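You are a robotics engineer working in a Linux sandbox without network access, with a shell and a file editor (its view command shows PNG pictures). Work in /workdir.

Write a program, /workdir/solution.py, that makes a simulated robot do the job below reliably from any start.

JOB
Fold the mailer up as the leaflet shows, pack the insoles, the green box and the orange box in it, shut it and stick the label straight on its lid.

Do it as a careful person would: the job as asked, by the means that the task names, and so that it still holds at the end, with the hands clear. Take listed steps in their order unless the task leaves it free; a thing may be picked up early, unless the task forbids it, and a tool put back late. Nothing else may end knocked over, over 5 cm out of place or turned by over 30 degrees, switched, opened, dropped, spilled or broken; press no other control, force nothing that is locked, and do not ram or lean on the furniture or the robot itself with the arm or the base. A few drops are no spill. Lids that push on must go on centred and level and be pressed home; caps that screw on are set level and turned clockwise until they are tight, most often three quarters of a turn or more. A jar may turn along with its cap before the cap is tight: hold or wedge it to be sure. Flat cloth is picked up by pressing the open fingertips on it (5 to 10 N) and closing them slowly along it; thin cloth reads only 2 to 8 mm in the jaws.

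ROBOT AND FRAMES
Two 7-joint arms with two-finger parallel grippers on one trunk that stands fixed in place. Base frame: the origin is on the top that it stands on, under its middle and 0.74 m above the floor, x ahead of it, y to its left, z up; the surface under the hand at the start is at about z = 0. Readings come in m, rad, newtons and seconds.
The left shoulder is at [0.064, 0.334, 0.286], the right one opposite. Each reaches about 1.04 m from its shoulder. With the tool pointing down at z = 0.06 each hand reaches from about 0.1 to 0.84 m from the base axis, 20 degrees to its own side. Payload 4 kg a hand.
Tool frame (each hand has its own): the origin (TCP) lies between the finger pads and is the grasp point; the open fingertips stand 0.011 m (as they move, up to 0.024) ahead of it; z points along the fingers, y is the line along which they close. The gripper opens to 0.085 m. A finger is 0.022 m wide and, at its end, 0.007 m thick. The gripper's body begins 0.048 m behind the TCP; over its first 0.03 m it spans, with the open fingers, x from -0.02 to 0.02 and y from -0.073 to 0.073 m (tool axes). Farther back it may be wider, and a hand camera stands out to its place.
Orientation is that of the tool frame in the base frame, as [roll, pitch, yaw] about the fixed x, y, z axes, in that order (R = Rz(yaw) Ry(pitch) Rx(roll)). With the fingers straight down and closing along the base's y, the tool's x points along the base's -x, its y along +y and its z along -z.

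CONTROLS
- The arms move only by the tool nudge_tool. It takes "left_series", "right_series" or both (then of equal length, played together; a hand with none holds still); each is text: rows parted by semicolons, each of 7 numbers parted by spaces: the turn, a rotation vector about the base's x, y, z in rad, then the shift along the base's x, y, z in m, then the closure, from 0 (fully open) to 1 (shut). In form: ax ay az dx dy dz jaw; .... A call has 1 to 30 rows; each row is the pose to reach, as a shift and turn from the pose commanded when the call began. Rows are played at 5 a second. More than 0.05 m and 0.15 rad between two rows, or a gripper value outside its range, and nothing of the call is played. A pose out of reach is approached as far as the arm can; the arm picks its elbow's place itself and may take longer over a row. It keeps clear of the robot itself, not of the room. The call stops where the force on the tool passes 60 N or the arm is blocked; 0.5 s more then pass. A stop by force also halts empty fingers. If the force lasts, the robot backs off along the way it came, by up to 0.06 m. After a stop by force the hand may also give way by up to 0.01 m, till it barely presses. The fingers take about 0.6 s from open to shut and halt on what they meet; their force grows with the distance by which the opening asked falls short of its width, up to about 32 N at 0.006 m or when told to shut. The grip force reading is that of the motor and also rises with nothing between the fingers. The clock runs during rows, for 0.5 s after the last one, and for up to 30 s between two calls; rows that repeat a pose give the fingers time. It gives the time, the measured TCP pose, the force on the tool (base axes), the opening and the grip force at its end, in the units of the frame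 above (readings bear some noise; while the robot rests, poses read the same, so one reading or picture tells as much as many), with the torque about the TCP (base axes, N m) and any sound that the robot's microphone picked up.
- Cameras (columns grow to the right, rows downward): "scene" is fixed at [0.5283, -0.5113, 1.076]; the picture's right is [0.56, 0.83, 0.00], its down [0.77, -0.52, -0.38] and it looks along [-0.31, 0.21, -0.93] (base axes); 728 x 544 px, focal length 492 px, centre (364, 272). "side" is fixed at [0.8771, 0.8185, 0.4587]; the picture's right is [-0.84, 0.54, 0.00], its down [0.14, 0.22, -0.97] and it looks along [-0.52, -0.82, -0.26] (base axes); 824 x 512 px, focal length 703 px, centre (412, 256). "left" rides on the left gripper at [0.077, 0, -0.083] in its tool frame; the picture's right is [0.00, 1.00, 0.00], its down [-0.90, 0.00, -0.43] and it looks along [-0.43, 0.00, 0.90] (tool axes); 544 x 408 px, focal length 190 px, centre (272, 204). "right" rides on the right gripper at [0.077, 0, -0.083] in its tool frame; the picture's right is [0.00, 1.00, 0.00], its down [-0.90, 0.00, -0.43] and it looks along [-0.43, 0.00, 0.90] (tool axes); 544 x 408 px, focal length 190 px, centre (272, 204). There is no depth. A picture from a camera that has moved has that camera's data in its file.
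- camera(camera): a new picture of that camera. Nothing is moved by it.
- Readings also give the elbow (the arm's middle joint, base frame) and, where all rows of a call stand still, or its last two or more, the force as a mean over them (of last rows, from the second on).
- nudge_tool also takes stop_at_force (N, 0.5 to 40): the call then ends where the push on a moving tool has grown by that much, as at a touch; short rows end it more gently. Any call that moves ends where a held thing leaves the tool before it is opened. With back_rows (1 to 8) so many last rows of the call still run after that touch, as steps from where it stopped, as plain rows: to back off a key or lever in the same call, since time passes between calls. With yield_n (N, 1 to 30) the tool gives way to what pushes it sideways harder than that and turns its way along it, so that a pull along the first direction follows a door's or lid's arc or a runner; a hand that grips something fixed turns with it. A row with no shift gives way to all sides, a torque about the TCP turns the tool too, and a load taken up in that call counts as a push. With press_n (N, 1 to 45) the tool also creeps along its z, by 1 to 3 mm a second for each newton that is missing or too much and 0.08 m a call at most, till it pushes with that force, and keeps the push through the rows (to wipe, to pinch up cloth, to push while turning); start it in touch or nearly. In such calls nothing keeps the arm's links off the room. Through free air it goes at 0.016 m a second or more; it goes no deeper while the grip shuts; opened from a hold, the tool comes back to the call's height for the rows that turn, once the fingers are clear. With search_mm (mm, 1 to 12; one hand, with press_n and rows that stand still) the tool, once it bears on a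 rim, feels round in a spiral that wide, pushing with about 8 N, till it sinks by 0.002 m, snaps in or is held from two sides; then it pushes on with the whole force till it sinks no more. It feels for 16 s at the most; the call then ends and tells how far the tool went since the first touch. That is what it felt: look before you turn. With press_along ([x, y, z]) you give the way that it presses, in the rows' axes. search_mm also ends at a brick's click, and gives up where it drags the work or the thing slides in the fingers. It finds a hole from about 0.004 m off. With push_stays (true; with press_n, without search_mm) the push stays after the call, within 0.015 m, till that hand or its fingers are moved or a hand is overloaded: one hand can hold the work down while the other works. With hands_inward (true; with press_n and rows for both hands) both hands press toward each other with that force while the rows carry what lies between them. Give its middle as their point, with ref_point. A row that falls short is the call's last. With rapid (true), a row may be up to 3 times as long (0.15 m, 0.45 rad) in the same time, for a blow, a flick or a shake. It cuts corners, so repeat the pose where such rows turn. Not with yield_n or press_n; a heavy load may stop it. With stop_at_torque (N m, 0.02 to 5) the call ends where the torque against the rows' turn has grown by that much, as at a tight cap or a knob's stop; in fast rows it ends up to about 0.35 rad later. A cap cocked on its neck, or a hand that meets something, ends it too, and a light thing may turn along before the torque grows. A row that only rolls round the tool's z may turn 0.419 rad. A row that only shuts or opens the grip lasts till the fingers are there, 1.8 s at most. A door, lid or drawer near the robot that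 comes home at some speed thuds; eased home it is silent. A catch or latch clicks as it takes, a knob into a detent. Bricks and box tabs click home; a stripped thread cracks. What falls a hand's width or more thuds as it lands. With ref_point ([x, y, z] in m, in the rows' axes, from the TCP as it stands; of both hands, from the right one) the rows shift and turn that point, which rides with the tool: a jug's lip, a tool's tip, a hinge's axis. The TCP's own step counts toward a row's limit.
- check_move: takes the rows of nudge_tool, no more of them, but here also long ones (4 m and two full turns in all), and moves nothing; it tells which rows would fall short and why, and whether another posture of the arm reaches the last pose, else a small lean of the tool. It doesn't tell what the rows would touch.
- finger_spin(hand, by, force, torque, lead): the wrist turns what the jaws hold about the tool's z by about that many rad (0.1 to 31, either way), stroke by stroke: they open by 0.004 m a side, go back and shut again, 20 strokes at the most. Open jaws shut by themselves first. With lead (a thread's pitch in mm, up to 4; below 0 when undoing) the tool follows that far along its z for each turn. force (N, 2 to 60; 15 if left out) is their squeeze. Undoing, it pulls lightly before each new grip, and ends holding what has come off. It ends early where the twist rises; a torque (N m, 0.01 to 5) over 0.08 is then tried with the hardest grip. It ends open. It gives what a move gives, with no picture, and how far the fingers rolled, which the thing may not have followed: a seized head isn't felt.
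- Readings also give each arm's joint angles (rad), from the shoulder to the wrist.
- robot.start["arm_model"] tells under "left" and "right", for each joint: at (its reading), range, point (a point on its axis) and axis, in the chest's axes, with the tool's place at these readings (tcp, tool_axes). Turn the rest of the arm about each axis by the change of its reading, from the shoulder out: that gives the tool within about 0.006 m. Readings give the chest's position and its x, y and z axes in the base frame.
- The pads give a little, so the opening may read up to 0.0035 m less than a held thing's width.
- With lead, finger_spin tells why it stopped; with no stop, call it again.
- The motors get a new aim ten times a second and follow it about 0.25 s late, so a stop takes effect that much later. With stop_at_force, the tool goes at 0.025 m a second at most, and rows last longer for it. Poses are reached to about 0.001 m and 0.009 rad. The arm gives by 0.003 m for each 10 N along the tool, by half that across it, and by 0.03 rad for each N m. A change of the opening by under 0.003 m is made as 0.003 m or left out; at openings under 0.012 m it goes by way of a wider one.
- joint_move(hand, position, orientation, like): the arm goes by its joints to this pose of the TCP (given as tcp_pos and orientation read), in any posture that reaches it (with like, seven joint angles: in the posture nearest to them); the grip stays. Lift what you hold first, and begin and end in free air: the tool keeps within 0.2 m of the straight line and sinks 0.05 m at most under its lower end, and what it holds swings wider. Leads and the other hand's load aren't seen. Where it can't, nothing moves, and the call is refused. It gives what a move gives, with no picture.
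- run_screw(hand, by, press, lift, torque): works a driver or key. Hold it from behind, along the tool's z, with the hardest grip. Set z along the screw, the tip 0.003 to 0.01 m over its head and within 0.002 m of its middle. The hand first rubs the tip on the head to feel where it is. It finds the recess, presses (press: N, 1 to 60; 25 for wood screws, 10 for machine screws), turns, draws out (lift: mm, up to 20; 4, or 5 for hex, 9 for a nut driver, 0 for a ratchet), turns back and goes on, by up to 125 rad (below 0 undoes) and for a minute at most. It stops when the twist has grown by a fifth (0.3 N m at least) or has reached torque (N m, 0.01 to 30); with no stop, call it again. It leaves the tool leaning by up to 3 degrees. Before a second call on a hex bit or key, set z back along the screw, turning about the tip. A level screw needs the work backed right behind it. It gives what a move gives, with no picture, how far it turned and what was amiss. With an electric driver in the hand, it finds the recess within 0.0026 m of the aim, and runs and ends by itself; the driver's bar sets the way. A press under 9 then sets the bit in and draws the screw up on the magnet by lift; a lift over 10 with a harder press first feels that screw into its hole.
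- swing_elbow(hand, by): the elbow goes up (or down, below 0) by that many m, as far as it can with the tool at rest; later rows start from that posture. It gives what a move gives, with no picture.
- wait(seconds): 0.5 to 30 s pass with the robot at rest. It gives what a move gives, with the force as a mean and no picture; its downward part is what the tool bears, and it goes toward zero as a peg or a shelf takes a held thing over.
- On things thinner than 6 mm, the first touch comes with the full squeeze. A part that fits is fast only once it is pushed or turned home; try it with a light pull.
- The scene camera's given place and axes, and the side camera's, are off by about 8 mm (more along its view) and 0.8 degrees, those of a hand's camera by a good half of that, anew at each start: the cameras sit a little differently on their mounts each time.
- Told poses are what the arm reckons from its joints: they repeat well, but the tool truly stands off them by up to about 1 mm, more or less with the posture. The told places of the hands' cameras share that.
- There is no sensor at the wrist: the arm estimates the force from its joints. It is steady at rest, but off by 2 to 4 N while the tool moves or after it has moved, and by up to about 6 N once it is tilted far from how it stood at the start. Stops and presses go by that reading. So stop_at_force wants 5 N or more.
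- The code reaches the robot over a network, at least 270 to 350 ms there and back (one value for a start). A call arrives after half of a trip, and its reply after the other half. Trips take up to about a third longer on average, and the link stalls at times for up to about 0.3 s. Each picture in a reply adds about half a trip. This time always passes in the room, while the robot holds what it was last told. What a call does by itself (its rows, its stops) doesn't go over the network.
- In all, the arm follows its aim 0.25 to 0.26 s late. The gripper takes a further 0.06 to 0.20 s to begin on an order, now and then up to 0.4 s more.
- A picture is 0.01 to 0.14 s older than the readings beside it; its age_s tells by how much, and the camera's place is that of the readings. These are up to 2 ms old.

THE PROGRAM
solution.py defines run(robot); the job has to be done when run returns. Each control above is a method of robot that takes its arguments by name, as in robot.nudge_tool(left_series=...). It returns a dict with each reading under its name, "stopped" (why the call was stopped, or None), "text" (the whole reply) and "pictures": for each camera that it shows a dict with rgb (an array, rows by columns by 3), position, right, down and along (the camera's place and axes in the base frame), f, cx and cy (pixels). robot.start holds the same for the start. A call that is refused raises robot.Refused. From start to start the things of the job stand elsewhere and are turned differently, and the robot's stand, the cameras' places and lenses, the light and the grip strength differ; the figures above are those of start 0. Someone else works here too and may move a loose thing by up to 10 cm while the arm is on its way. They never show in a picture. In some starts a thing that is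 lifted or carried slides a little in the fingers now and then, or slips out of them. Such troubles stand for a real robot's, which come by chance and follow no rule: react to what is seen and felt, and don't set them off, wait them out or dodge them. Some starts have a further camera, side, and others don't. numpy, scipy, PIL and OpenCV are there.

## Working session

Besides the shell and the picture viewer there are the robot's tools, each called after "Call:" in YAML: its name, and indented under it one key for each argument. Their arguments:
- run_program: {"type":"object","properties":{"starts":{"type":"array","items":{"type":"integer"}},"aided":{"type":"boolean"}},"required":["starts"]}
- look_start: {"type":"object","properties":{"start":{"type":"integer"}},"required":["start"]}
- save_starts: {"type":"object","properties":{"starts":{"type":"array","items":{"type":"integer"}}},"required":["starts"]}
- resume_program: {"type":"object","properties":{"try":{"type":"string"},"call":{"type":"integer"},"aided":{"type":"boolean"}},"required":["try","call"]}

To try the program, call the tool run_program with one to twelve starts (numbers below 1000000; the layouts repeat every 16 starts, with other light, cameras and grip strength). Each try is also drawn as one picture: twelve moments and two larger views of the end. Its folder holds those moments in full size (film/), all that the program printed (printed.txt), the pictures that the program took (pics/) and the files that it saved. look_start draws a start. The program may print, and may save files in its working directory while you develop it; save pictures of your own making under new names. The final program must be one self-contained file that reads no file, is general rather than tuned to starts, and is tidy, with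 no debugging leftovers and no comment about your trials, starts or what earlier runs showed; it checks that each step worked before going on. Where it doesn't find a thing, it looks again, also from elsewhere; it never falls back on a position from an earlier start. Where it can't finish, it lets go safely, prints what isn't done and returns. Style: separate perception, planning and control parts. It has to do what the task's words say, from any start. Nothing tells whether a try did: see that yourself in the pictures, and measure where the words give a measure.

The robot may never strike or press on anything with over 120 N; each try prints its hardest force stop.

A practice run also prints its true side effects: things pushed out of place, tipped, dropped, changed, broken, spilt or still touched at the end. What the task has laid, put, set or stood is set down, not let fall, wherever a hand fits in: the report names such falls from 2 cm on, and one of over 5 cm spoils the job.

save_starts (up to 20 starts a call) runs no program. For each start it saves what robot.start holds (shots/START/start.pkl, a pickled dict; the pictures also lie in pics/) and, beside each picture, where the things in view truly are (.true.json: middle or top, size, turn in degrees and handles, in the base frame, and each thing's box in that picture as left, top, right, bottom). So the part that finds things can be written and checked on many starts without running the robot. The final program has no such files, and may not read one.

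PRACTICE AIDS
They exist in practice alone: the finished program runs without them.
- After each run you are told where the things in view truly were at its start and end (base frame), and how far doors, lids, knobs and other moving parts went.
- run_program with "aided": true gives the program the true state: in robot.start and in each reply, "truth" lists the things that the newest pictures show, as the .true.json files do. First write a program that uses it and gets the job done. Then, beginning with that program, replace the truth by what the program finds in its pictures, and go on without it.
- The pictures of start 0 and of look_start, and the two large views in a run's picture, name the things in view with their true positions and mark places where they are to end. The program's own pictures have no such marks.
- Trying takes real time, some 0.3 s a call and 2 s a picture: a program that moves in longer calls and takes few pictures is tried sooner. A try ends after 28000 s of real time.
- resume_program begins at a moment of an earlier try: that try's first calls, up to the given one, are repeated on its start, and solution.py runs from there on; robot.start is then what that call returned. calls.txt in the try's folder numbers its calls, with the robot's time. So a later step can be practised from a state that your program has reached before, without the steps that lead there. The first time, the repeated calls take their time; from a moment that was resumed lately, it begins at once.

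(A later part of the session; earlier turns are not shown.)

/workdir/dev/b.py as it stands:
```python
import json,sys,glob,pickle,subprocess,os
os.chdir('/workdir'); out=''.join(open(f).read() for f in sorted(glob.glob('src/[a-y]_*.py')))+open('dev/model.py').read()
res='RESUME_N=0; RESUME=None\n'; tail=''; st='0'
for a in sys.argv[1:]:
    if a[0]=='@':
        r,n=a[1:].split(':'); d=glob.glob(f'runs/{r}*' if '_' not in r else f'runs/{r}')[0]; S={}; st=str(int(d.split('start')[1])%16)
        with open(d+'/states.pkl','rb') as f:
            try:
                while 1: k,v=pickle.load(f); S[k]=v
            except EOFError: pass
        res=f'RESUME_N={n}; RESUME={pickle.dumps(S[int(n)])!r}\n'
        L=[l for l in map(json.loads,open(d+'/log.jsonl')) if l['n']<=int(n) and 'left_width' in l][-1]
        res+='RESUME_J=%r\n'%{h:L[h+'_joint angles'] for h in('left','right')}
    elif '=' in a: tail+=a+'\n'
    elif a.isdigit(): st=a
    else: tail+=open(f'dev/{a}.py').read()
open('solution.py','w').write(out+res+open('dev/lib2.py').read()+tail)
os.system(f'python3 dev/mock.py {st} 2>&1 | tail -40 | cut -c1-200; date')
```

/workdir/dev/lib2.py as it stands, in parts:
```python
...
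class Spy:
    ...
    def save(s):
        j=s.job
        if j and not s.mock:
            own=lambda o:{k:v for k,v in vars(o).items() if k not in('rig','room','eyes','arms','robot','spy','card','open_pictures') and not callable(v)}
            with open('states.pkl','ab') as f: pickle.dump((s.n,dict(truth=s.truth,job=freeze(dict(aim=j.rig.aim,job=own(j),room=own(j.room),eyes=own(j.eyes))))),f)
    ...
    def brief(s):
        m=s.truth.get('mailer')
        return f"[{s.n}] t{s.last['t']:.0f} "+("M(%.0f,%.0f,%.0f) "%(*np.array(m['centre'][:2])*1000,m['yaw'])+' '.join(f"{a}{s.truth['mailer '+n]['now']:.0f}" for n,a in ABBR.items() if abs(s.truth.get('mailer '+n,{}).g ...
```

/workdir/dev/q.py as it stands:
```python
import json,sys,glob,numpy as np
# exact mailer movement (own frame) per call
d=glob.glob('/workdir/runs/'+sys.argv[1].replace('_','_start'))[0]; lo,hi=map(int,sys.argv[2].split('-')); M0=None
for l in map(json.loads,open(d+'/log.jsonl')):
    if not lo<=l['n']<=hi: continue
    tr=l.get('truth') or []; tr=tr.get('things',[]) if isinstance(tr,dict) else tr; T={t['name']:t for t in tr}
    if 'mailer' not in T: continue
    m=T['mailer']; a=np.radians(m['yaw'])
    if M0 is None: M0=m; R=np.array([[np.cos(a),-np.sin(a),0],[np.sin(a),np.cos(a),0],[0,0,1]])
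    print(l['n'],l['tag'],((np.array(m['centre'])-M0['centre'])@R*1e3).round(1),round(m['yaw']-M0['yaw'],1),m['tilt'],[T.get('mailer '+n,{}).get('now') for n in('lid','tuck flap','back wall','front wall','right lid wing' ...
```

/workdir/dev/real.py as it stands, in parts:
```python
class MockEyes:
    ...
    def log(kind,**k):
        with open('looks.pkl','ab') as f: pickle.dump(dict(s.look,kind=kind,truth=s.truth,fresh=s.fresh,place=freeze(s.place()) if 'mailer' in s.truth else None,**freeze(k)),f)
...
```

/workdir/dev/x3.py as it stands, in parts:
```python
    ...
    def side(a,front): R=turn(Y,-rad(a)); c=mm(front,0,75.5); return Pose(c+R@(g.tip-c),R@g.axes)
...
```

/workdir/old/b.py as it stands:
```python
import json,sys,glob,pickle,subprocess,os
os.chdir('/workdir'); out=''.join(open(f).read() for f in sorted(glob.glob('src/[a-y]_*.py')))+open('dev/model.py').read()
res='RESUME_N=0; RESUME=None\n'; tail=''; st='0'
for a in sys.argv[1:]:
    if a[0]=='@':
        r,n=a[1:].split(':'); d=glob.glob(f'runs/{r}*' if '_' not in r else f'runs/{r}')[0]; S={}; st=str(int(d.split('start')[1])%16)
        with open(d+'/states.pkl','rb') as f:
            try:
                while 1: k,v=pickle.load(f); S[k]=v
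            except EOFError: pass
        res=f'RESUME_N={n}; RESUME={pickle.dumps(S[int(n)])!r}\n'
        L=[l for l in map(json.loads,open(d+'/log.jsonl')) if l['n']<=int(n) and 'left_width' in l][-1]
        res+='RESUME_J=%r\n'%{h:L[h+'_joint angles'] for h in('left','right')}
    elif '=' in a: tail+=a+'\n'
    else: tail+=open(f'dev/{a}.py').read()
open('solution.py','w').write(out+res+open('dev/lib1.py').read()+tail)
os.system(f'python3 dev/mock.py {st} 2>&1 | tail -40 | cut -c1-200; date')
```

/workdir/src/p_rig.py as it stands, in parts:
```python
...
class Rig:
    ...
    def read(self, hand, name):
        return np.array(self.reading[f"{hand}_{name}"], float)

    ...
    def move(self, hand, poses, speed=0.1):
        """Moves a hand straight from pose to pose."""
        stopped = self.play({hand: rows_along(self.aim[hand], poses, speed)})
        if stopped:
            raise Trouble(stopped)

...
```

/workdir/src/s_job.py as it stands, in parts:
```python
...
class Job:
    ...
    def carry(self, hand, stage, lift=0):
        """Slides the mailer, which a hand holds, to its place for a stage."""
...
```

Call:
run_program:
  starts: [610015,620015,630001]
  aided: true

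```text
start 610015: the program ran to its end; ended at 377 s after 139 calls; force stops 1, the hardest at 65 N; side effects: none; picture: runs/070_start610015/film.png
truly, at the start (base frame, m): mailer middle [0.152, -0.175, 0.002], turned 79.0 degrees; insoles middle [-0.008, -0.566, 0.017], turned 87.0 degrees; mailer inside top [0.148, -0.174, 0.003], turned 79.0 degrees; green box middle [0.072, -0.571, 0.017], turned 87.0 degrees; orange box middle [0.157, -0.576, 0.017], turned 87.0 degrees; label middle [0.108, 0.165, 0.075], turned 115.0 degrees; work t-shirt middle [-0.102, -0.832, 0.048], its own corners (two of the hem, then the upper outer ends) [[-0.111, -0.738, 0.008], [-0.083, -0.842, 0.006], [-0.231, -0.751, 0.016], [-0.043, -0.763, 0.005]], the middle of its top edge [-0.135, -0.942, 0.008], 12% lying open; laundry tub middle [-0.125, -0.84, 0.043], turned -180.0 degrees; goods board middle [0.067, -0.571, 0.005], turned 87.0 degrees; mailer right front ear middle [0.25, -0.081, 0.002], turned to -0.0 degrees (shut 90.0, open 0.0); mailer front wall middle [0.23, -0.19, 0.002], turned to 0.0 degrees (shut 90.0, open 0.0); mailer right wall top middle [0.182, -0.02, 0.002], turned to -0.0 degrees (shut 90.0, open 0.0); mailer right outer wall middle [0.176, -0.053, 0.002], turned to -0.0 degrees (shut 90.0, open 0.0); mailer right inner wall middle [0.189, 0.012, 0.002], turned to -0.0 degrees (shut 90.0, open 0.0)
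truly, at the end (base frame, m): mailer middle [0.255, -0.204, 0.002], turned 92.0 degrees; insoles middle [-0.008, -0.566, 0.017], turned 87.0 degrees; mailer inside top [0.251, -0.204, 0.003], turned 92.0 degrees; green box middle [0.072, -0.571, 0.017], turned 87.0 degrees; orange box middle [0.157, -0.576, 0.017], turned 87.0 degrees; label middle [0.108, 0.165, 0.075], turned 115.0 degrees; mailer tuck flap middle [0.21, -0.205, 0.182], turned to 20.6 degrees (shut 90.0, open 0.0); mailer right lid wing middle [0.206, -0.103, 0.109], turned to 22.9 degrees (shut 90.0, open 0.0); mailer left lid wing middle [0.203, -0.309, 0.109], turned to 0.2 degrees (shut 90.0, open 0.0); mailer lid middle [0.2, -0.205, 0.11], turned to 5.3 degrees (shut 90.0, open 0.0); mailer right inner wall middle [0.252, -0.097, 0.07], turned to 68.4 degrees (shut 90.0, open 0.0); mailer right wall top middle [0.251, -0.072, 0.053], turned to 31.9 degrees (shut 90.0, open 0.0); mailer right front ear middle [0.282, -0.113, 0.032], turned to 89.9 degrees (shut 90.0, open 0.0); mailer left front ear middle [0.314, -0.313, 0.03], turned to -11.9 degrees (shut 90.0, open 0.0); mailer right back ear middle [0.222, -0.114, 0.032], turned to 87.6 degrees (shut 90.0, open 0.0); mailer right outer wall middle [0.252, -0.091, 0.025], turned to 51.1 degrees (shut 90.0, open 0.0)
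truly, parts that move: mailer right front ear turns from 90 (shut) to 0 (open) degrees: -0 at the start, -27.8 to 161.4 on the way, 89.9 at the end; mailer front wall turns from 90 (shut) to 0 (open) degrees: 0 at the start, 0 to 146.4 on the way, 86.1 at the end; mailer right wall top turns from 90 (shut) to 0 (open) degrees: -0 at the start, -0 to 60.5 on the way, 31.9 at the end; mailer right outer wall turns from 90 (shut) to 0 (open) degrees: -0 at the start, -0 to 90.6 on the way, 51.1 at the end; mailer right inner wall turns from 90 (shut) to 0 (open) degrees: -0 at the start, -0 to 120.8 on the way, 68.4 at the end; mailer left front ear turns from 90 (shut) to 0 (open) degrees: -0 at the start, -27.8 to -0 on the way, -11.9 at the end; mailer left inner wall turns from 90 (shut) to 0 (open) degrees: -0 at the start, -0 to 1.6 on the way, 1.1 at the end; mailer left wall top turns from 90 (shut) to 0 (open) degrees: -0 at the start, -1.5 to -0 on the way, -1.2 at the end
0:23 1:57 While trying to fold the first side in: the tab did not click home
  LOOK 118 survey 0.34:65 0.34:65 err 0.3,-0.3,-0.3
  LOOK 123 clamp 0.43:63 0.44:66 err -0.8,0.1,-0.4
  STOP 133 roll_wall:roll.curl row 24 (left hand): the force on the tool passed its limit at 65 N (the reading
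While trying to fold the first side in: stopped in row 24 (left hand): the force on the tool passed its limit at 65 N (the readings are from after the stop); the commanded pose is now the measured one
GAVE UP
[139] t377 M(255,-204,92) F86 B85 L5 K21 Ef+90 Eb+88 O+51 T+32 I+68 W+23 Ef--12 Eb--12
minsup 0.34 maxerr [0.8 1.  0.4]

start 620015: the program ran to its end; ended at 273 s after 113 calls; force stops 0; side effects: none; picture: runs/070_start620015/film.png
truly, at the start (base frame, m): mailer middle [0.152, -0.175, 0.002], turned 79.0 degrees; insoles middle [-0.008, -0.566, 0.017], turned 87.0 degrees; mailer inside top [0.148, -0.174, 0.003], turned 79.0 degrees; green box middle [0.072, -0.571, 0.017], turned 87.0 degrees; orange box middle [0.157, -0.576, 0.017], turned 87.0 degrees; label middle [0.108, 0.165, 0.075], turned 115.0 degrees; mailer right front ear middle [0.25, -0.081, 0.002], turned to -0.0 degrees (shut 90.0, open 0.0); mailer right inner wall middle [0.189, 0.012, 0.002], turned to -0.0 degrees (shut 90.0, open 0.0); mailer right wall top middle [0.182, -0.02, 0.002], turned to -0.0 degrees (shut 90.0, open 0.0); mailer right outer wall middle [0.176, -0.053, 0.002], turned to -0.0 degrees (shut 90.0, open 0.0); mailer front wall middle [0.23, -0.19, 0.002], turned to 0.0 degrees (shut 90.0, open 0.0); mailer right back ear middle [0.097, -0.051, 0.002], turned to 0.0 degrees (shut 90.0, open 0.0); mailer left front ear middle [0.208, -0.299, 0.002], turned to -0.0 degrees (shut 90.0, open 0.0); mailer back wall middle [0.074, -0.16, 0.002], turned to -0.0 degrees (shut 90.0, open 0.0); label feeder middle [0.063, 0.144, 0.038], turned 115.0 degrees; mailer left inner wall middle [0.116, -0.363, 0.002], turned to -0.0 degrees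 (shut 90.0, open 0.0)
truly, at the end (base frame, m): mailer middle [0.248, -0.119, 0.002], turned 102.0 degrees; insoles middle [-0.008, -0.566, 0.017], turned 87.0 degrees; mailer inside top [0.244, -0.12, 0.003], turned 102.0 degrees; green box middle [0.072, -0.571, 0.017], turned 87.0 degrees; orange box middle [0.157, -0.576, 0.017], turned 87.0 degrees; label middle [0.108, 0.165, 0.075], turned 115.0 degrees; mailer right wall top middle [0.23, -0.031, 0.063], turned to 86.0 degrees (shut 90.0, open 0.0); mailer right front ear middle [0.257, -0.025, 0.03], turned to 89.4 degrees (shut 90.0, open 0.0); mailer left front ear middle [0.322, -0.217, 0.031], turned to -10.4 degrees (shut 90.0, open 0.0); mailer right lid wing middle [0.178, -0.027, 0.11], turned to 1.4 degrees (shut 90.0, open 0.0); mailer right outer wall middle [0.229, -0.028, 0.032], turned to 89.5 degrees (shut 90.0, open 0.0); mailer right inner wall middle [0.23, -0.035, 0.033], turned to 93.3 degrees (shut 90.0, open 0.0); mailer left inner wall middle [0.286, -0.306, 0.002], turned to 1.1 degrees (shut 90.0, open 0.0); mailer left lid wing middle [0.22, -0.231, 0.11], turned to 0.2 degrees (shut 90.0, open 0.0); mailer front wall middle [0.296, -0.109, 0.032], turned to 90.3 degrees (shut 90.0, open 0.0); mailer left wall top middle [0.28, -0.274, 0.002], turned to -1.0 degrees (shut 90.0, open 0.0)
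truly, parts that move: mailer right front ear turns from 90 (shut) to 0 (open) degrees: -0 at the start, -25.3 to 164.3 on the way, 89.4 at the end; mailer right inner wall turns from 90 (shut) to 0 (open) degrees: -0 at the start, -0 to 116.2 on the way, 93.3 at the end; mailer right wall top turns from 90 (shut) to 0 (open) degrees: -0 at the start, -0 to 98.4 on the way, 86 at the end; mailer right outer wall turns from 90 (shut) to 0 (open) degrees: -0 at the start, -0 to 90.5 on the way, 89.5 at the end; mailer front wall turns from 90 (shut) to 0 (open) degrees: 0 at the start, 0 to 145.5 on the way, 90.3 at the end; mailer right back ear turns from 90 (shut) to 0 (open) degrees: 0 at the start, -29.9 to 154.5 on the way, 89.4 at the end; mailer left front ear turns from 90 (shut) to 0 (open) degrees: -0 at the start, -25.3 to -0 on the way, -10.4 at the end; mailer back wall turns from 90 (shut) to 0 (open) degrees: -0 at the start, -0 to 148.9 on the way, 88.8 at the end
0:23 1:58 2:113 [113] t272 M(248,-119,102) F90 B89 K22 Ef+89 Eb+89 O+90 T+86 I+93 Ef--10 Eb--13
minsup 0.51 maxerr [1.6 1.4 0.3]

start 630001: the program ran to its end; ended at 401 s after 140 calls; force stops 1, the hardest at 70 N; side effects: none; picture: runs/070_start630001/film.png
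truly, at the start (base frame, m): mailer middle [0.157, -0.172, 0.002], turned 106.0 degrees; insoles middle [0.182, -0.628, 0.017], turned -173.0 degrees; mailer inside top [0.153, -0.173, 0.003], turned 106.0 degrees; green box middle [0.173, -0.548, 0.017], turned -173.0 degrees; orange box middle [0.163, -0.463, 0.017], turned -173.0 degrees; label middle [0.107, 0.163, 0.075], turned 62.0 degrees; work t-shirt middle [-0.102, -0.782, 0.048], its own corners (two of the hem, then the upper outer ends) [[-0.111, -0.688, 0.008], [-0.083, -0.792, 0.006], [-0.231, -0.701, 0.016], [-0.043, -0.713, 0.005]], the middle of its top edge [-0.135, -0.892, 0.008], 12% lying open; goods board middle [0.173, -0.553, 0.005], turned -173.0 degrees; laundry tub middle [-0.125, -0.79, 0.043], turned -180.0 degrees; mailer front wall middle [0.233, -0.15, 0.002], turned to 0.0 degrees (shut 90.0, open 0.0); mailer right front ear middle [0.201, -0.043, 0.002], turned to -0.0 degrees (shut 90.0, open 0.0); mailer left front ear middle [0.263, -0.257, 0.002], turned to -0.0 degrees (shut 90.0, open 0.0)
truly, at the end (base frame, m): mailer middle [0.25, -0.233, 0.002], turned 89.0 degrees; insoles middle [0.169, -0.665, 0.017], turned -179.0 degrees; mailer inside top [0.246, -0.233, 0.003], turned 89.0 degrees; green box middle [0.168, -0.585, 0.017], turned -179.0 degrees; orange box middle [0.167, -0.5, 0.017], turned -179.0 degrees; label middle [0.107, 0.163, 0.075], turned 62.0 degrees; mailer tuck flap middle [0.198, -0.233, 0.182], turned to 21.6 degrees (shut 90.0, open 0.0); mailer right lid wing middle [0.197, -0.129, 0.109], turned to 10.5 degrees (shut 90.0, open 0.0); mailer left lid wing middle [0.191, -0.337, 0.109], turned to 0.2 degrees (shut 90.0, open 0.0); mailer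 lid middle [0.192, -0.233, 0.11], turned to 3.8 degrees (shut 90.0, open 0.0); mailer right inner wall middle [0.251, -0.126, 0.07], turned to 68.2 degrees (shut 90.0, open 0.0); mailer right wall top middle [0.251, -0.101, 0.052], turned to 31.7 degrees (shut 90.0, open 0.0); mailer right front ear middle [0.281, -0.144, 0.032], turned to 92.1 degrees (shut 90.0, open 0.0); mailer left front ear middle [0.304, -0.344, 0.03], turned to -11.3 degrees (shut 90.0, open 0.0); mailer right back ear middle [0.22, -0.143, 0.033], turned to 89.9 degrees (shut 90.0, open 0.0); mailer right outer wall middle [0.251, -0.12, 0.025], turned to 51.0 degrees (shut 90.0, open 0.0)
truly, parts that move: mailer front wall turns from 90 (shut) to 0 (open) degrees: 0 at the start, 0 to 146 on the way, 85.8 at the end; mailer right front ear turns from 90 (shut) to 0 (open) degrees: -0 at the start, -26.7 to 161.6 on the way, 92.1 at the end; mailer left front ear turns from 90 (shut) to 0 (open) degrees: -0 at the start, -26.7 to -0 on the way, -11.3 at the end; mailer left inner wall turns from 90 (shut) to 0 (open) degrees: -0 at the start, -0.2 to 1.6 on the way, -0.2 at the end; mailer left wall top turns from 90 (shut) to 0 (open) degrees: -0 at the start, -1.5 to 0.1 on the way, -0.2 at the end; mailer left outer wall turns from 90 (shut) to 0 (open) degrees: -0 at the start, -0.1 to 1.5 on the way, 0.5 at the end; mailer left back ear turns from 90 (shut) to 0 (open) degrees: 0 at the start, -28.2 to 0.2 on the way, -11.8 at the end; mailer right outer wall turns from 90 (shut) to 0 (open) degrees: -0 at the start, -0 to 90.5 on the way, 51 at the end
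0:23   LOOK 27 bring:comes 0.46:66 0.46:66 err -0.9,-0.1,-0.0
1:57 While trying to fold the first side in: the tab did not click home
  LOOK 118 survey 0.37:70 0.40:72 err -0.4,-1.0,-0.4
  LOOK 126 fold_side:roll.looks 0.43:30 0.43:30 err 0.8,-0.8,0.3
  STOP 134 roll_wall:roll.pinch row 6 (left hand): the force on the tool passed its limit at 70 N (the readings
While trying to fold the first side in: stopped in row 6 (left hand): the force on the tool passed its limit at 70 N (the readings are from after the stop); the commanded pose is now the measured one
GAVE UP
[140] t401 M(250,-233,89) F86 B84 L4 K22 Ef+92 Eb+90 O+51 T+32 I+68 W+10 Ef--11 Eb--12
minsup 0.40 maxerr [0.9 1.7 0.6]
```

```bash
cd /workdir && python3 dev/lg.py 070_610015 83-107; python3 dev/lg.py 070_620015 84-108;  python3 dev/lg.py 070_630001 83-107 M F B O+ T+ I+ l lw ora; python3 dev/lg.py 070_610015 95-104 lj; python3 dev/lg.py 070_620015 95-104 lj
```

```text
## 070_start610015
83 grip M=257,-166,2,94,0 F=90 B=84 L=6 K=23 Ef+=-12 Eb+=-12 I+=22 Ef-=-12 Eb-=-12 r=2,3,10 rw=3.3
84 carry M=258,-196,2,91,0 r=6,-5,10
87 ear.comes lw=0.0
88 bend M=258,-200,2,92,0 B=80 Eb+=154 W+=19 r=-4,-2,10
90 relax Eb+=91
92 bend Ef+=161
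93 crease M=259,-198,2,91,0 r=-0,-1,8
94 relax Ef+=94
96 roll.right_back B=84
100 roll.raise_wall M=257,-198,2,91,0 O+=91 T+=10 I+=34 W+=23
101 roll.curl B=78 T+=55 I+=101 l=3,0,6 lw=28.5
102 roll.pinch M=258,-200,2,91,0 Ef+=90 T+=59 I+=121 l=-0,1,2 lw=9.2
103 roll.rock_in l=3,-0,10 lw=15.9
104 roll.release M=258,-198,2,91,0 Eb+=86 T+=32 I+=68 l=-0,-0,-1 lw=40.3
105 attempt lw=55.1
## 070_start620015
84 grip M=256,-164,2,94,0 F=90 B=84 L=3 K=24 Ef+=-10 Eb+=-13 I+=22 Ef-=-10 Eb-=-13 r=-1,2,10 rw=2.9
85 carry M=257,-195,2,91,0 r=3,-1,7
88 ear.comes lw=0.0 r=1,-2,0
89 bend M=259,-199,2,91,0 B=80 Eb+=154 r=-4,-3,9
90 crease l=3,-2,0
91 relax Eb+=91 l=-1,-1,0
93 bend Ef+=164 l=2,3,0 r=-2,-1,1
94 crease M=259,-197,2,91,0 r=2,-3,9
95 relax Ef+=95
97 roll.right_back B=87
98 roll.looks l=0,-0,1
101 roll.raise_wall M=257,-197,2,91,0 O+=90 T+=10 I+=32 l=5,2,1
102 roll.curl T+=98 I+=54 l=1,-1,7 lw=28.4
103 roll.pinch Ef+=90 T+=64 I+=116 l=3,1,12 lw=9.4 r=-2,-1,11
104 roll.rock_in T+=87 I+=93 l=5,2,18 lw=15.1
105 roll.release l=1,-0,-1 lw=40.7 r=-0,-1,-1
106 roll.looks r=-1,-0,10
108 step_aside r=-0,-1,2
## 070_start630001
83 grip M=255,-165,2,94,0 F=90 B=85 I+=21 ora=163,-463,17,-173,0,9,25
84 carry M=254,-223,2,90,0 B=82 ora=156,-489,17,-176,0,9,25
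87 ear.comes lw=0.0
88 bend M=254,-228,2,91,0 ora=158,-494,17,-177,0,9,25
89 crease B=80
92 bend M=255,-226,2,90,0
96 roll.right_back B=87
100 roll.raise_wall O+=90 T+=8 I+=30
101 roll.curl B=75 T+=56 I+=103 l=3,-3,3 lw=26.4
102 roll.pinch I+=121 lw=9.3
103 roll.rock_in T+=59 l=4,1,9 lw=15.5
104 roll.release T+=31 I+=68 l=1,-1,0 lw=40.3
105 attempt lw=55.2
## 070_start610015
95 roll.goes_behind lj=0.87,0.41,-0.16,2.10,-0.69,0.60,-0.42
96 roll.right_back lj=0.63,0.46,-0.11,2.04,-0.62,0.74,-0.21
97 roll.looks lj=0.58,0.51,-0.23,2.14,-0.81,0.43,-0.03
99 roll.comes lj=-0.31,1.14,-1.04,2.45,-0.96,-0.34,0.68
100 roll.raise_wall lj=0.40,0.66,-0.55,2.15,-1.26,0.20,0.46
101 roll.curl lj=1.33,0.92,0.45,1.36,-0.41,1.24,-0.84
102 roll.pinch lj=1.27,0.79,0.38,1.62,-0.51,0.95,-0.67
103 roll.rock_in lj=1.35,0.93,0.47,1.35,-0.41,1.26,-0.84
104 roll.release lj=1.30,0.66,0.43,1.54,-0.45,1.14,-0.73
## 070_start620015
95 relax lj=-0.05,1.09,-1.22,2.48,-0.81,-0.64,0.21
96 roll.goes_behind lj=0.98,0.40,-0.03,2.10,-0.76,0.64,-0.36
97 roll.right_back lj=0.75,0.45,0.05,2.05,-0.71,0.78,-0.12
98 roll.looks lj=0.70,0.49,-0.07,2.15,-0.95,0.49,0.10
100 roll.comes lj=-0.30,1.14,-1.04,2.46,-0.97,-0.35,0.68
101 roll.raise_wall lj=0.35,0.68,-0.62,2.16,-1.30,0.15,0.50
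102 roll.curl lj=1.36,0.91,0.48,1.38,-0.44,1.23,-0.82
103 roll.pinch lj=1.29,0.78,0.41,1.63,-0.54,0.95,-0.64
104 roll.rock_in lj=1.36,0.93,0.50,1.36,-0.43,1.26,-0.83
```

```bash
cd /workdir && cat > dev/rl.py <<'E'
import json,sys,glob,numpy as np
for d in sorted(sum([glob.glob(f'/workdir/runs/{r}*') for r in sys.argv[1:]],[])):
    T={}; out=[]; side='right'; prev=''; nb=0
    for l in map(json.loads,open(d+'/log.jsonl')):
        tr=l.get('truth') or []; tr=tr.get('things',[]) if isinstance(tr,dict) else tr
        for t in tr: T[t['name']]=t
        if l['call']=='camera' or 'mailer' not in T: continue
        g=lambda n:T.get('mailer '+n,{}).get('now',0); tag=l['tag']; m=T['mailer']; h='left' if side=='right' else 'right'
        if tag.endswith('ear.comes') and nb==0: out.append('(%.0f,%.0f,%.0f) B%.0f L%.0f'%(*np.array(m['centre'][:2])*1e3,m['yaw'],g('back wall'),g('lid'))); nb=1
        if tag.endswith('roll.comes'): out.append('| W%.0f B%.0f L%.0f'%(g(side+' lid wing'),g('back wall'),g('lid')))
        if tag.endswith('raise_wall'): out.append('| B%.0f'%g('back wall'))
        if tag.endswith('roll.curl'): out.append('| B%.0f L%.0f T%.0f I%.0f w%.1f'%(g('back wall'),g('lid'),g(side+' wall top'),g(side+' inner wall'),l[h+'_width']*1e3))
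        if tag.endswith('roll.release'): out.append('| T%.0f'%g(side+' wall top')); print(d.split('/')[-1][:3],d.split('start')[1],side[0],*out); out=[]; nb=0; side='left' if g(side+' wall top')>70 else side
E
python3 dev/rl.py 062 064 070; python3 dev/lg.py 070_630001 86-101 W+ L K lj
```

```text
062 81 r (262,-174,89) B81 L1 | W1 B87 L1 | B86 | B86 L1 T98 I53 w29.3 | T81
062 81 l (251,-115,101) B89 L0 | W0 B90 L0 | B90 | B90 L0 T99 I55 w29.3 | T81
062 82 r (282,-161,90) B86 L2 | W2 B87 L1 | B87 | B87 L1 T99 I53 w29.1 | T81
062 82 l (250,-115,102) B89 L0 | W0 B90 L0 | B90 | B90 L0 T99 I55 w28.8 | T82
062 87 r (297,-162,81) B84 L2 | W1 B87 L1 | B86 | B86 L1 T99 I53 w28.1 | T92
062 87 l (251,-117,102) B89 L0 | W0 B90 L0 | B90 | B90 L0 T99 I53 w29.1 | T93
062 90 r (281,-170,90) B84 L2 | W2 B88 L1 | B87 | B87 L1 T99 I53 w28.9 | T89
062 90 l (253,-116,102) B89 L0 | W0 B90 L0 | B90 | B90 L0 T99 I55 w28.9 | T85
062 92 r (300,-169,79) B84 L2 | W1 B87 L1 | B86 | B86 L1 T99 I54 w29.1 | T88
062 92 l (251,-117,102) B89 L0 | W0 B90 L0 | B90 | B90 L0 T98 I56 w28.8 | T87
062 95 r (262,-188,90) B82 L1 | W1 B87 L1 | B86 | B86 L1 T99 I51 w29.3 | T91
062 95 l (255,-118,103) B89 L0 | W0 B90 L0 | B90 | B90 L0 T99 I55 w29.3 | T88
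064 100001 r (262,-188,90) B84 L4 | W11 B85 L4 | B85 | B85 L4 T95 I60 w28.4 | T88
064 100001 l (255,-118,103) B89 L2 | W0 B90 L2 | B90 | B90 L2 T99 I55 w28.4 | T92
064 200003 r (285,-165,86) B82 L2 | W1 B82 L0 | B82 | B82 L0 T79 I82 w25.5 | T81
064 200003 l (255,-117,102) B89 L0 | W0 B90 L0 | B90 | B90 L0 T99 I56 w28.3 | T84
064 300004 r (285,-181,91) B85 L2 | W1 B88 L1 | B88 | B87 L1 T98 I61 w24.8 | T81
064 300004 l (253,-114,103) B89 L0 | W0 B90 L0 | B90 | B90 L0 T99 I55 w28.7 | T85
064 400005 r (281,-173,90) B84 L2 | W2 B86 L1 | B86 | B86 L1 T99 I56 w28.5 | T86
064 400005 l (251,-117,102) B89 L0 | W0 B90 L0 | B90 | B90 L0 T99 I56 w28.5 | T90
064 500006 r (291,-163,83) B85 L1 | W1 B88 L1 | B87 | B87 L1 T99 I54 w28.8 | T84
064 500006 l (252,-115,102) B89 L1 | W0 B90 L1 | B90 | B90 L1 T99 I55 w28.8 | T82
064 600009 r (309,-163,77) B81 L2 | W2 B83 L0 | B82 | B82 L0 T83 I72 w28.3 | T81
064 600009 l (251,-117,102) B89 L0 | W0 B90 L0 | B90 | B90 L0 T99 I56 w28.9 | T82
064 700011 r (291,-172,88) B85 L2 | W2 B88 L1 | B87 | B87 L1 T99 I53 w29.3 | T89
064 700011 l (251,-115,102) B89 L0 | W0 B90 L0 | B90 | B90 L0 T99 I57 w28.4 | T88
064 800013 r (285,-174,90) B85 L2 | W2 B87 L1 | B87 | B87 L1 T99 I55 w27.9 | T80
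064 800013 l (253,-115,102) B89 L0 | W0 B90 L0 | B90 | B90 L0 T99 I57 w27.5 | T80
064 900014 r (302,-162,81) B86 L2 | W1 B87 L1 | B87 | B87 L1 T99 I53 w29.1 | T87
064 900014 l (252,-116,103) B89 L0 | W0 B90 L0 | B90 | B90 L0 T99 I54 w29.1 | T87
070 610015 r (258,-196,91) B84 L6 | W20 B84 L6 | B84 | B78 L6 T55 I101 w28.5 | T32
070 620015 r (258,-196,91) B83 L3 | W2 B87 L3 | B86 | B86 L3 T98 I54 w28.4 | T86
070 630001 r (253,-223,90) B82 L5 | W9 B87 L5 | B87 | B75 L5 T56 I103 w26.4 | T31
## 070_start630001
86 cam L=5 K=24
87 ear.comes lj=0.36,0.64,-0.58,2.27,-1.09,0.34,0.32
88 bend W+=8 lj=0.60,0.88,-0.38,1.90,-0.92,0.43,0.12
90 relax lj=0.20,0.81,-0.55,2.13,-1.01,0.41,0.48
91 ear.comes lj=0.23,0.71,-0.58,2.14,-1.15,0.09,0.50
92 bend lj=0.31,1.06,-1.03,2.04,-1.30,-0.48,0.59
94 relax lj=0.00,1.09,-1.22,2.41,-0.88,-0.62,0.28
95 roll.goes_behind lj=0.23,0.92,-1.35,2.00,-2.30,-0.71,1.26
96 roll.right_back lj=-0.02,1.02,-1.41,1.95,-2.32,-0.86,1.52
97 roll.looks lj=0.05,0.96,-1.25,2.05,-2.09,-0.59,1.34
99 roll.comes lj=0.17,0.81,-0.40,2.40,-2.00,0.36,1.62
100 roll.raise_wall lj=0.21,0.86,-0.95,2.08,-1.99,-0.18,1.25
101 roll.curl lj=0.72,1.16,-0.98,1.22,-2.40,-1.42,1.48
```

```bash
cd /workdir && python3 dev/lg.py 070_610015 44-88 M B L K W+ lj | cut -c1-150; python3 dev/q.py 070_610015 86-103 | cut -c1-150;  python3 dev/q.py 070_630001 98-102 | cut -c1-150; ls runs/070_start610015/film
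```

```text
## 070_start610015
44 cam M=283,-160,2,90,0 K=22
46 hold lj=1.12,1.00,-1.02,1.52,0.91,1.15,-2.33
48 bend M=286,-160,5,89,9 L=16 K=32 lj=0.65,1.01,-1.13,1.10,0.87,1.49,-1.59
49 bend M=284,-160,2,89,0 B=141 L=6 K=23 lj=0.72,1.12,-1.04,1.40,0.99,1.18,-1.87
50 crease B=148 L=3
51 relax B=87 L=6 lj=0.29,0.82,-1.29,1.28,0.78,1.58,-1.46
54 step_aside lj=-0.34,1.07,-1.50,1.83,0.76,1.10,-1.26
55 step_aside lj=0.42,0.48,-0.02,1.86,-0.50,0.96,-0.06
60 comes lj=0.81,0.76,-0.25,1.35,0.07,1.12,0.55
63 grip M=286,-160,2,89,0 lj=0.82,0.85,-0.24,1.42,0.10,0.96,0.54
64 carry M=257,-163,2,93,0 B=85 lj=0.87,0.81,-0.23,1.51,0.07,0.90,0.44
65 release lj=0.87,0.71,-0.22,1.45,0.04,1.06,0.45
68 worker_comes lj=1.04,0.50,0.13,2.28,-0.17,0.38,-0.83
74 lift M=258,-165,2,94,0 lj=1.13,0.49,0.17,2.15,-0.16,0.52,-0.91
75 leave lj=1.12,0.41,0.18,2.17,-0.14,0.56,-0.90
77 rise lj=1.14,0.35,0.20,2.14,-0.11,0.66,-0.93
78 comes lj=0.36,0.50,-0.46,2.23,-0.66,0.32,-0.16
79 clamp lj=0.49,0.47,-0.29,2.24,-0.84,0.38,0.02
84 carry M=258,-196,2,91,0
85 roll.looks lj=0.56,0.51,-0.26,2.14,-0.79,0.42,-0.04
87 ear.comes lj=0.29,0.63,-0.60,2.33,-1.16,0.34,0.43
88 bend M=258,-200,2,92,0 B=80 W+=19 lj=0.44,0.91,-0.55,1.97,-0.75,0.32,0.02
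86 fold_side:roll.looks [0. 0. 0.] 0.0 0 [None, None, 84.3, 90.1, 0.3, None]
87 fold_ears:ear.comes [0. 0. 0.] 0.0 0 [None, None, 84.3, 90.1, 0.3, None] [-1. -1. -2.] [ 5. -4.  9.]
88 crease:bend [-4.   0.1  0. ] 1.0 0 [None, None, 79.5, 90.1, 19.3, None] [ 1.  0. -0.] [-4. -2. 10.]
89 crease [-3.   0.1  0. ] 0.0 0 [None, None, 79.2, 90.1, 19.3, None] [ 1.  0. -1.] [-2. -2.  8.]
90 crease:relax [-3.   0.1  0. ] 0.0 0 [None, None, 79.0, 90.1, 19.3, None] [-3.  1. -3.] [-2. -1.  8.]
91 fold_ears:ear.comes [-3.   0.1  0. ] 0.0 0 [None, None, 79.0, 90.1, None, None] [-0.  1. -1.] [-2. -2.  8.]
92 crease:bend [-3.  -0.9  0. ] 0.0 0 [None, None, 79.0, 90.0, 19.3, None] [-0.  2. -1.] [-1. -2.  9.]
93 crease [-2. -1.  0.] 0.0 0 [None, None, 79.0, 90.0, 19.3, None] [ 0.  2. -1.] [-0. -1.  8.]
94 crease:relax [-2.  0.  0.] 0.0 0 [None, None, 79.0, 90.0, 19.3, None] [ 0.  0. -2.] [-0. -2.  8.]
95 fold_ears:roll.goes_behind [-2.  0.  0.] 0.0 0 [6.0, 22.7, 79.0, 90.0, 19.3, None] [ 1.  1. -1.] [ 0. -1.  8.]
96 fold_ears:roll.right_back [-2.  0.  0.] 0.0 0 [None, None, 84.4, 90.0, 19.6, 0.2] [0. 3. 0.] [-1. -1.  9.]
97 fold_ears:roll.looks [-2.  0.  0.] 0.0 0 [None, None, 84.4, 90.0, 19.6, None] [-1.  1. -0.] [-0. -2.  9.]
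98 fold_ears:roll.looks [-2.  0.  0.] 0.0 0 [None, None, 84.4, 90.0, 19.5, None]
99 roll_wall:roll.comes [-2.  0.  0.] 0.0 0 [None, None, 84.4, 90.0, None, 0.2] [ 1.  1. -1.] [ 0. -1.  8.]
100 roll_wall:roll.raise_wall [-2.  1.  0.] 0.0 0 [None, None, None, 89.9, 23.4, None] [ 2.  1. -1.] [ 1. -0.  7.]
101 roll_wall:roll.curl [-2.  1.  0.] 0.0 0 [None, None, 77.7, 89.9, 23.4, None] [3. 0. 6.] [ 0. -1.  8.]
102 roll_wall:roll.pinch [-4.   0.1  0. ] 0.0 0 [None, None, 77.7, 90.0, 23.4, None] [-0.  1.  2.] [-2.  1.  7.]
103 roll_wall:roll.rock_in [-3.   0.1  0. ] 0.0 0 [None, None, 77.7, 90.0, 23.4, None] [ 3. -0. 10.] [-2.  1.  8.]
98 fold_ears:roll.looks [0. 0. 0.] 0.0 0 [None, None, 87.4, 90.2, 9.3, None]
99 roll_wall:roll.comes [0. 0. 0.] 0.0 0 [None, None, 87.3, 90.2, None, 0.3] [-2. -2.  1.] [-1. -2. 10.]
100 roll_wall:roll.raise_wall [-0.  1.  0.] 0.0 0 [None, None, None, 90.1, 9.1, None] [ 1. -2.  1.] [-1. -2. 10.]
101 roll_wall:roll.curl [-0.  1.  0.] 0.0 0 [None, None, 75.4, 90.1, 9.1, None] [ 3. -3.  3.] [-1. -2. 11.]
102 roll_wall:roll.pinch [-1.  1.  0.] 0.0 0 [None, None, 75.4, 90.1, 9.1, None] [1. 0. 4.] [-3. -1. 10.]
00_0s.png
01_36s.png
02_59s.png
03_80s.png
04_105s.png
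05_133s.png
06_149s.png
07_175s.png
08_207s.png
09_250s.png
10_318s.png
11_377s.png
```

```bash
cd /workdir && cat > dev/t1.py <<'E'
def stepwise(s,j,way,cams=('scene',),skip=0):
    sp=0.1
    for k,p in enumerate(way.poses):
        if not isinstance(p,Pose): sp=p; continue
        j.rig.move(way.hand,j.mailer.carry([p]),sp)
        if k>=skip:
            for c in cams: s.camera(camera=c)
            print(k,s.brief(),(j.rig.read(way.hand,'force')@j.mailer.axes).round(0),'w%.1f'%(j.rig.read(way.hand,'width')*1e3))
E
python3 dev/b.py real t1 @070_start610015:100 FROM=99 'DO="stepwise(s,j,plan_roll(1).curl,(\"side\",\"scene\"),6)"' | tail -3
```

```text
[132] t17 M(257,-198,91) F90 B84 L6 K23 Ef+94 Eb+91 O+91 T+10 I+34 W+23 Ef--12 Eb--12
mock ok, t 17
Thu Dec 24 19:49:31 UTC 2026
```

```bash
cd /workdir && tail -3 solution.py | cut -c1-200; ls runs | tail -3
```

```text
            print(k,s.brief(),(j.rig.read(way.hand,'force')@j.mailer.axes).round(0),'w%.1f'%(j.rig.read(way.hand,'width')*1e3))
FROM=99
DO="stepwise(s,j,plan_roll(1).curl,(\"side\",\"scene\"),6)"
070_start610015
070_start620015
070_start630001
```

Call:
resume_program:
  try: "070_start610015"
  call: 100
  aided: true

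```text
start 610015: the program ran to its end; ended at 280 s after 33 calls; force stops 0; side effects: order box is still touched; order box front is still touched; order box right side is still touched; order box right inner is still touched; picture: runs/071_start610015/film.png
truly, at the start (base frame, m): mailer middle [0.152, -0.175, 0.002], turned 79.0 degrees; insoles middle [-0.008, -0.566, 0.017], turned 87.0 degrees; mailer inside top [0.148, -0.174, 0.003], turned 79.0 degrees; green box middle [0.072, -0.571, 0.017], turned 87.0 degrees; orange box middle [0.157, -0.576, 0.017], turned 87.0 degrees; label middle [0.108, 0.165, 0.075], turned 115.0 degrees; work t-shirt middle [-0.102, -0.832, 0.048], its own corners (two of the hem, then the upper outer ends) [[-0.111, -0.738, 0.008], [-0.083, -0.842, 0.006], [-0.231, -0.751, 0.016], [-0.043, -0.763, 0.005]], the middle of its top edge [-0.135, -0.942, 0.008], 12% lying open; laundry tub middle [-0.125, -0.84, 0.043], turned -180.0 degrees; goods board middle [0.067, -0.571, 0.005], turned 87.0 degrees; mailer right front ear middle [0.25, -0.081, 0.002], turned to -0.0 degrees (shut 90.0, open 0.0); mailer front wall middle [0.23, -0.19, 0.002], turned to 0.0 degrees (shut 90.0, open 0.0); mailer right wall top middle [0.182, -0.02, 0.002], turned to -0.0 degrees (shut 90.0, open 0.0); mailer right outer wall middle [0.176, -0.053, 0.002], turned to -0.0 degrees (shut 90.0, open 0.0); mailer right inner wall middle [0.189, 0.012, 0.002], turned to -0.0 degrees (shut 90.0, open 0.0)
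truly, at the end (base frame, m): mailer middle [0.258, -0.198, 0.002], turned 91.0 degrees; insoles middle [-0.008, -0.566, 0.017], turned 87.0 degrees; mailer inside top [0.254, -0.198, 0.003], turned 91.0 degrees; green box middle [0.072, -0.571, 0.017], turned 87.0 degrees; orange box middle [0.157, -0.576, 0.017], turned 87.0 degrees; label middle [0.108, 0.165, 0.075], turned 115.0 degrees; mailer right wall top middle [0.256, -0.108, 0.064], turned to 73.1 degrees (shut 90.0, open 0.0); mailer right inner wall middle [0.256, -0.124, 0.037], turned to 82.1 degrees (shut 90.0, open 0.0); mailer right outer wall middle [0.256, -0.105, 0.032], turned to 90.5 degrees (shut 90.0, open 0.0); mailer right front ear middle [0.284, -0.109, 0.031], turned to 93.6 degrees (shut 90.0, open 0.0); mailer right back ear middle [0.222, -0.11, 0.034], turned to 94.8 degrees (shut 90.0, open 0.0); mailer front wall middle [0.307, -0.197, 0.032], turned to 89.8 degrees (shut 90.0, open 0.0); mailer left front ear middle [0.313, -0.307, 0.03], turned to -11.9 degrees (shut 90.0, open 0.0); mailer right lid wing middle [0.197, -0.097, 0.109], turned to 23.4 degrees (shut 90.0, open 0.0); mailer left outer wall middle [0.26, -0.322, 0.002], turned to 0.4 degrees (shut 90.0, open 0.0); mailer back wall middle [0.202, -0.199, 0.032], turned to 78.3 degrees (shut 90.0, open 0.0)
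truly, parts that move: mailer right front ear turns from 90 (shut) to 0 (open) degrees: -0 at the start, -27.8 to 161.4 on the way, 93.6 at the end; mailer front wall turns from 90 (shut) to 0 (open) degrees: 0 at the start, 0 to 146.4 on the way, 89.8 at the end; mailer right wall top turns from 90 (shut) to 0 (open) degrees: -0 at the start, -0 to 73.8 on the way, 73.1 at the end; mailer right outer wall turns from 90 (shut) to 0 (open) degrees: -0 at the start, -0 to 90.7 on the way, 90.5 at the end; mailer right inner wall turns from 90 (shut) to 0 (open) degrees: -0 at the start, -0 to 82.1 on the way, 82.1 at the end; mailer left front ear turns from 90 (shut) to 0 (open) degrees: -0 at the start, -27.8 to -0 on the way, -11.9 at the end; mailer left inner wall turns from 90 (shut) to 0 (open) degrees: -0 at the start, -0 to 1.6 on the way, 1.3 at the end; mailer left wall top turns from 90 (shut) to 0 (open) degrees: -0 at the start, -1.5 to -0 on the way, -1.2 at the end
6 [108] t258 M(257,-198,91) F90 B84 L6 K23 Ef+94 Eb+91 O+86 T+3 I+26 W+23 Ef--12 Eb--12 [-2. -1.  0.] w21.8
7 [111] t261 M(257,-198,91) F90 B84 L6 K23 Ef+94 Eb+91 O+91 T+12 I+38 W+23 Ef--12 Eb--12 [4. 1. 2.] w21.8
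8 [114] t263 M(257,-198,91) F90 B84 L6 K23 Ef+98 Eb+92 O+91 T+22 I+43 W+23 Ef--12 Eb--12 [4. 1. 3.] w22.9
9 [117] t266 M(257,-198,91) F90 B84 L6 K23 Ef+99 Eb+91 O+91 T+45 I+43 W+23 Ef--12 Eb--12 [3. 2. 3.] w23.3
10 [120] t268 M(258,-198,91) F90 B84 L6 K23 Ef+100 Eb+92 O+91 T+62 I+44 W+23 Ef--12 Eb--12 [5. 3. 9.] w24.4
11 [123] t270 M(258,-198,91) F90 B78 L6 K23 Ef+95 Eb+94 O+90 T+67 I+70 W+23 Ef--12 Eb--12 [ 2.  3. 12.] w25.2
  STOP 124  row 1 (left hand): the held thing left the tool; the commanded pose is now the 
12 [127] t274 M(258,-198,91) F90 B78 L6 K23 Ef+94 Eb+93 O+90 T+72 I+72 W+23 Ef--12 Eb--12 [-1.  1.  4.] w22.6
13 [130] t276 M(258,-198,91) F90 B78 L6 K23 Ef+94 Eb+95 O+90 T+74 I+79 W+23 Ef--12 Eb--12 [3. 0. 7.] w23.3
14 [133] t278 M(258,-198,91) F90 B78 L6 K23 Ef+94 Eb+95 O+90 T+73 I+82 W+23 Ef--12 Eb--12 [ 1. -1.  7.] w28.9
[133] t278 M(258,-198,91) F90 B78 L6 K23 Ef+94 Eb+95 O+90 T+73 I+82 W+23 Ef--12 Eb--12
minsup 0.00 maxerr
```

```bash
cd /workdir && ls runs/071_start610015/pics | grep png | tr '\n' ' '; python3 -c "
from PIL import Image
import glob
S=sorted(glob.glob('runs/071_start610015/pics/*side.png')); C=sorted(glob.glob('runs/071_start610015/pics/*scene.png'))
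print(len(S),len(C))
W=Image.new('RGB',(824+728,544))
W.paste(Image.open(S[-4]),(0,0)); W.paste(Image.open(C[-4]),(824,0)); W.save('v/a.png')"
```

```text
134_side.png 135_scene.png 137_side.png 138_scene.png 140_side.png 141_scene.png 143_side.png 144_scene.png 146_side.png 147_scene.png 149_side.png 150_scene.png 153_side.png 154_scene.png 156_side.png 157_scene.png 159_side.png 160_scene.png 9 9
```

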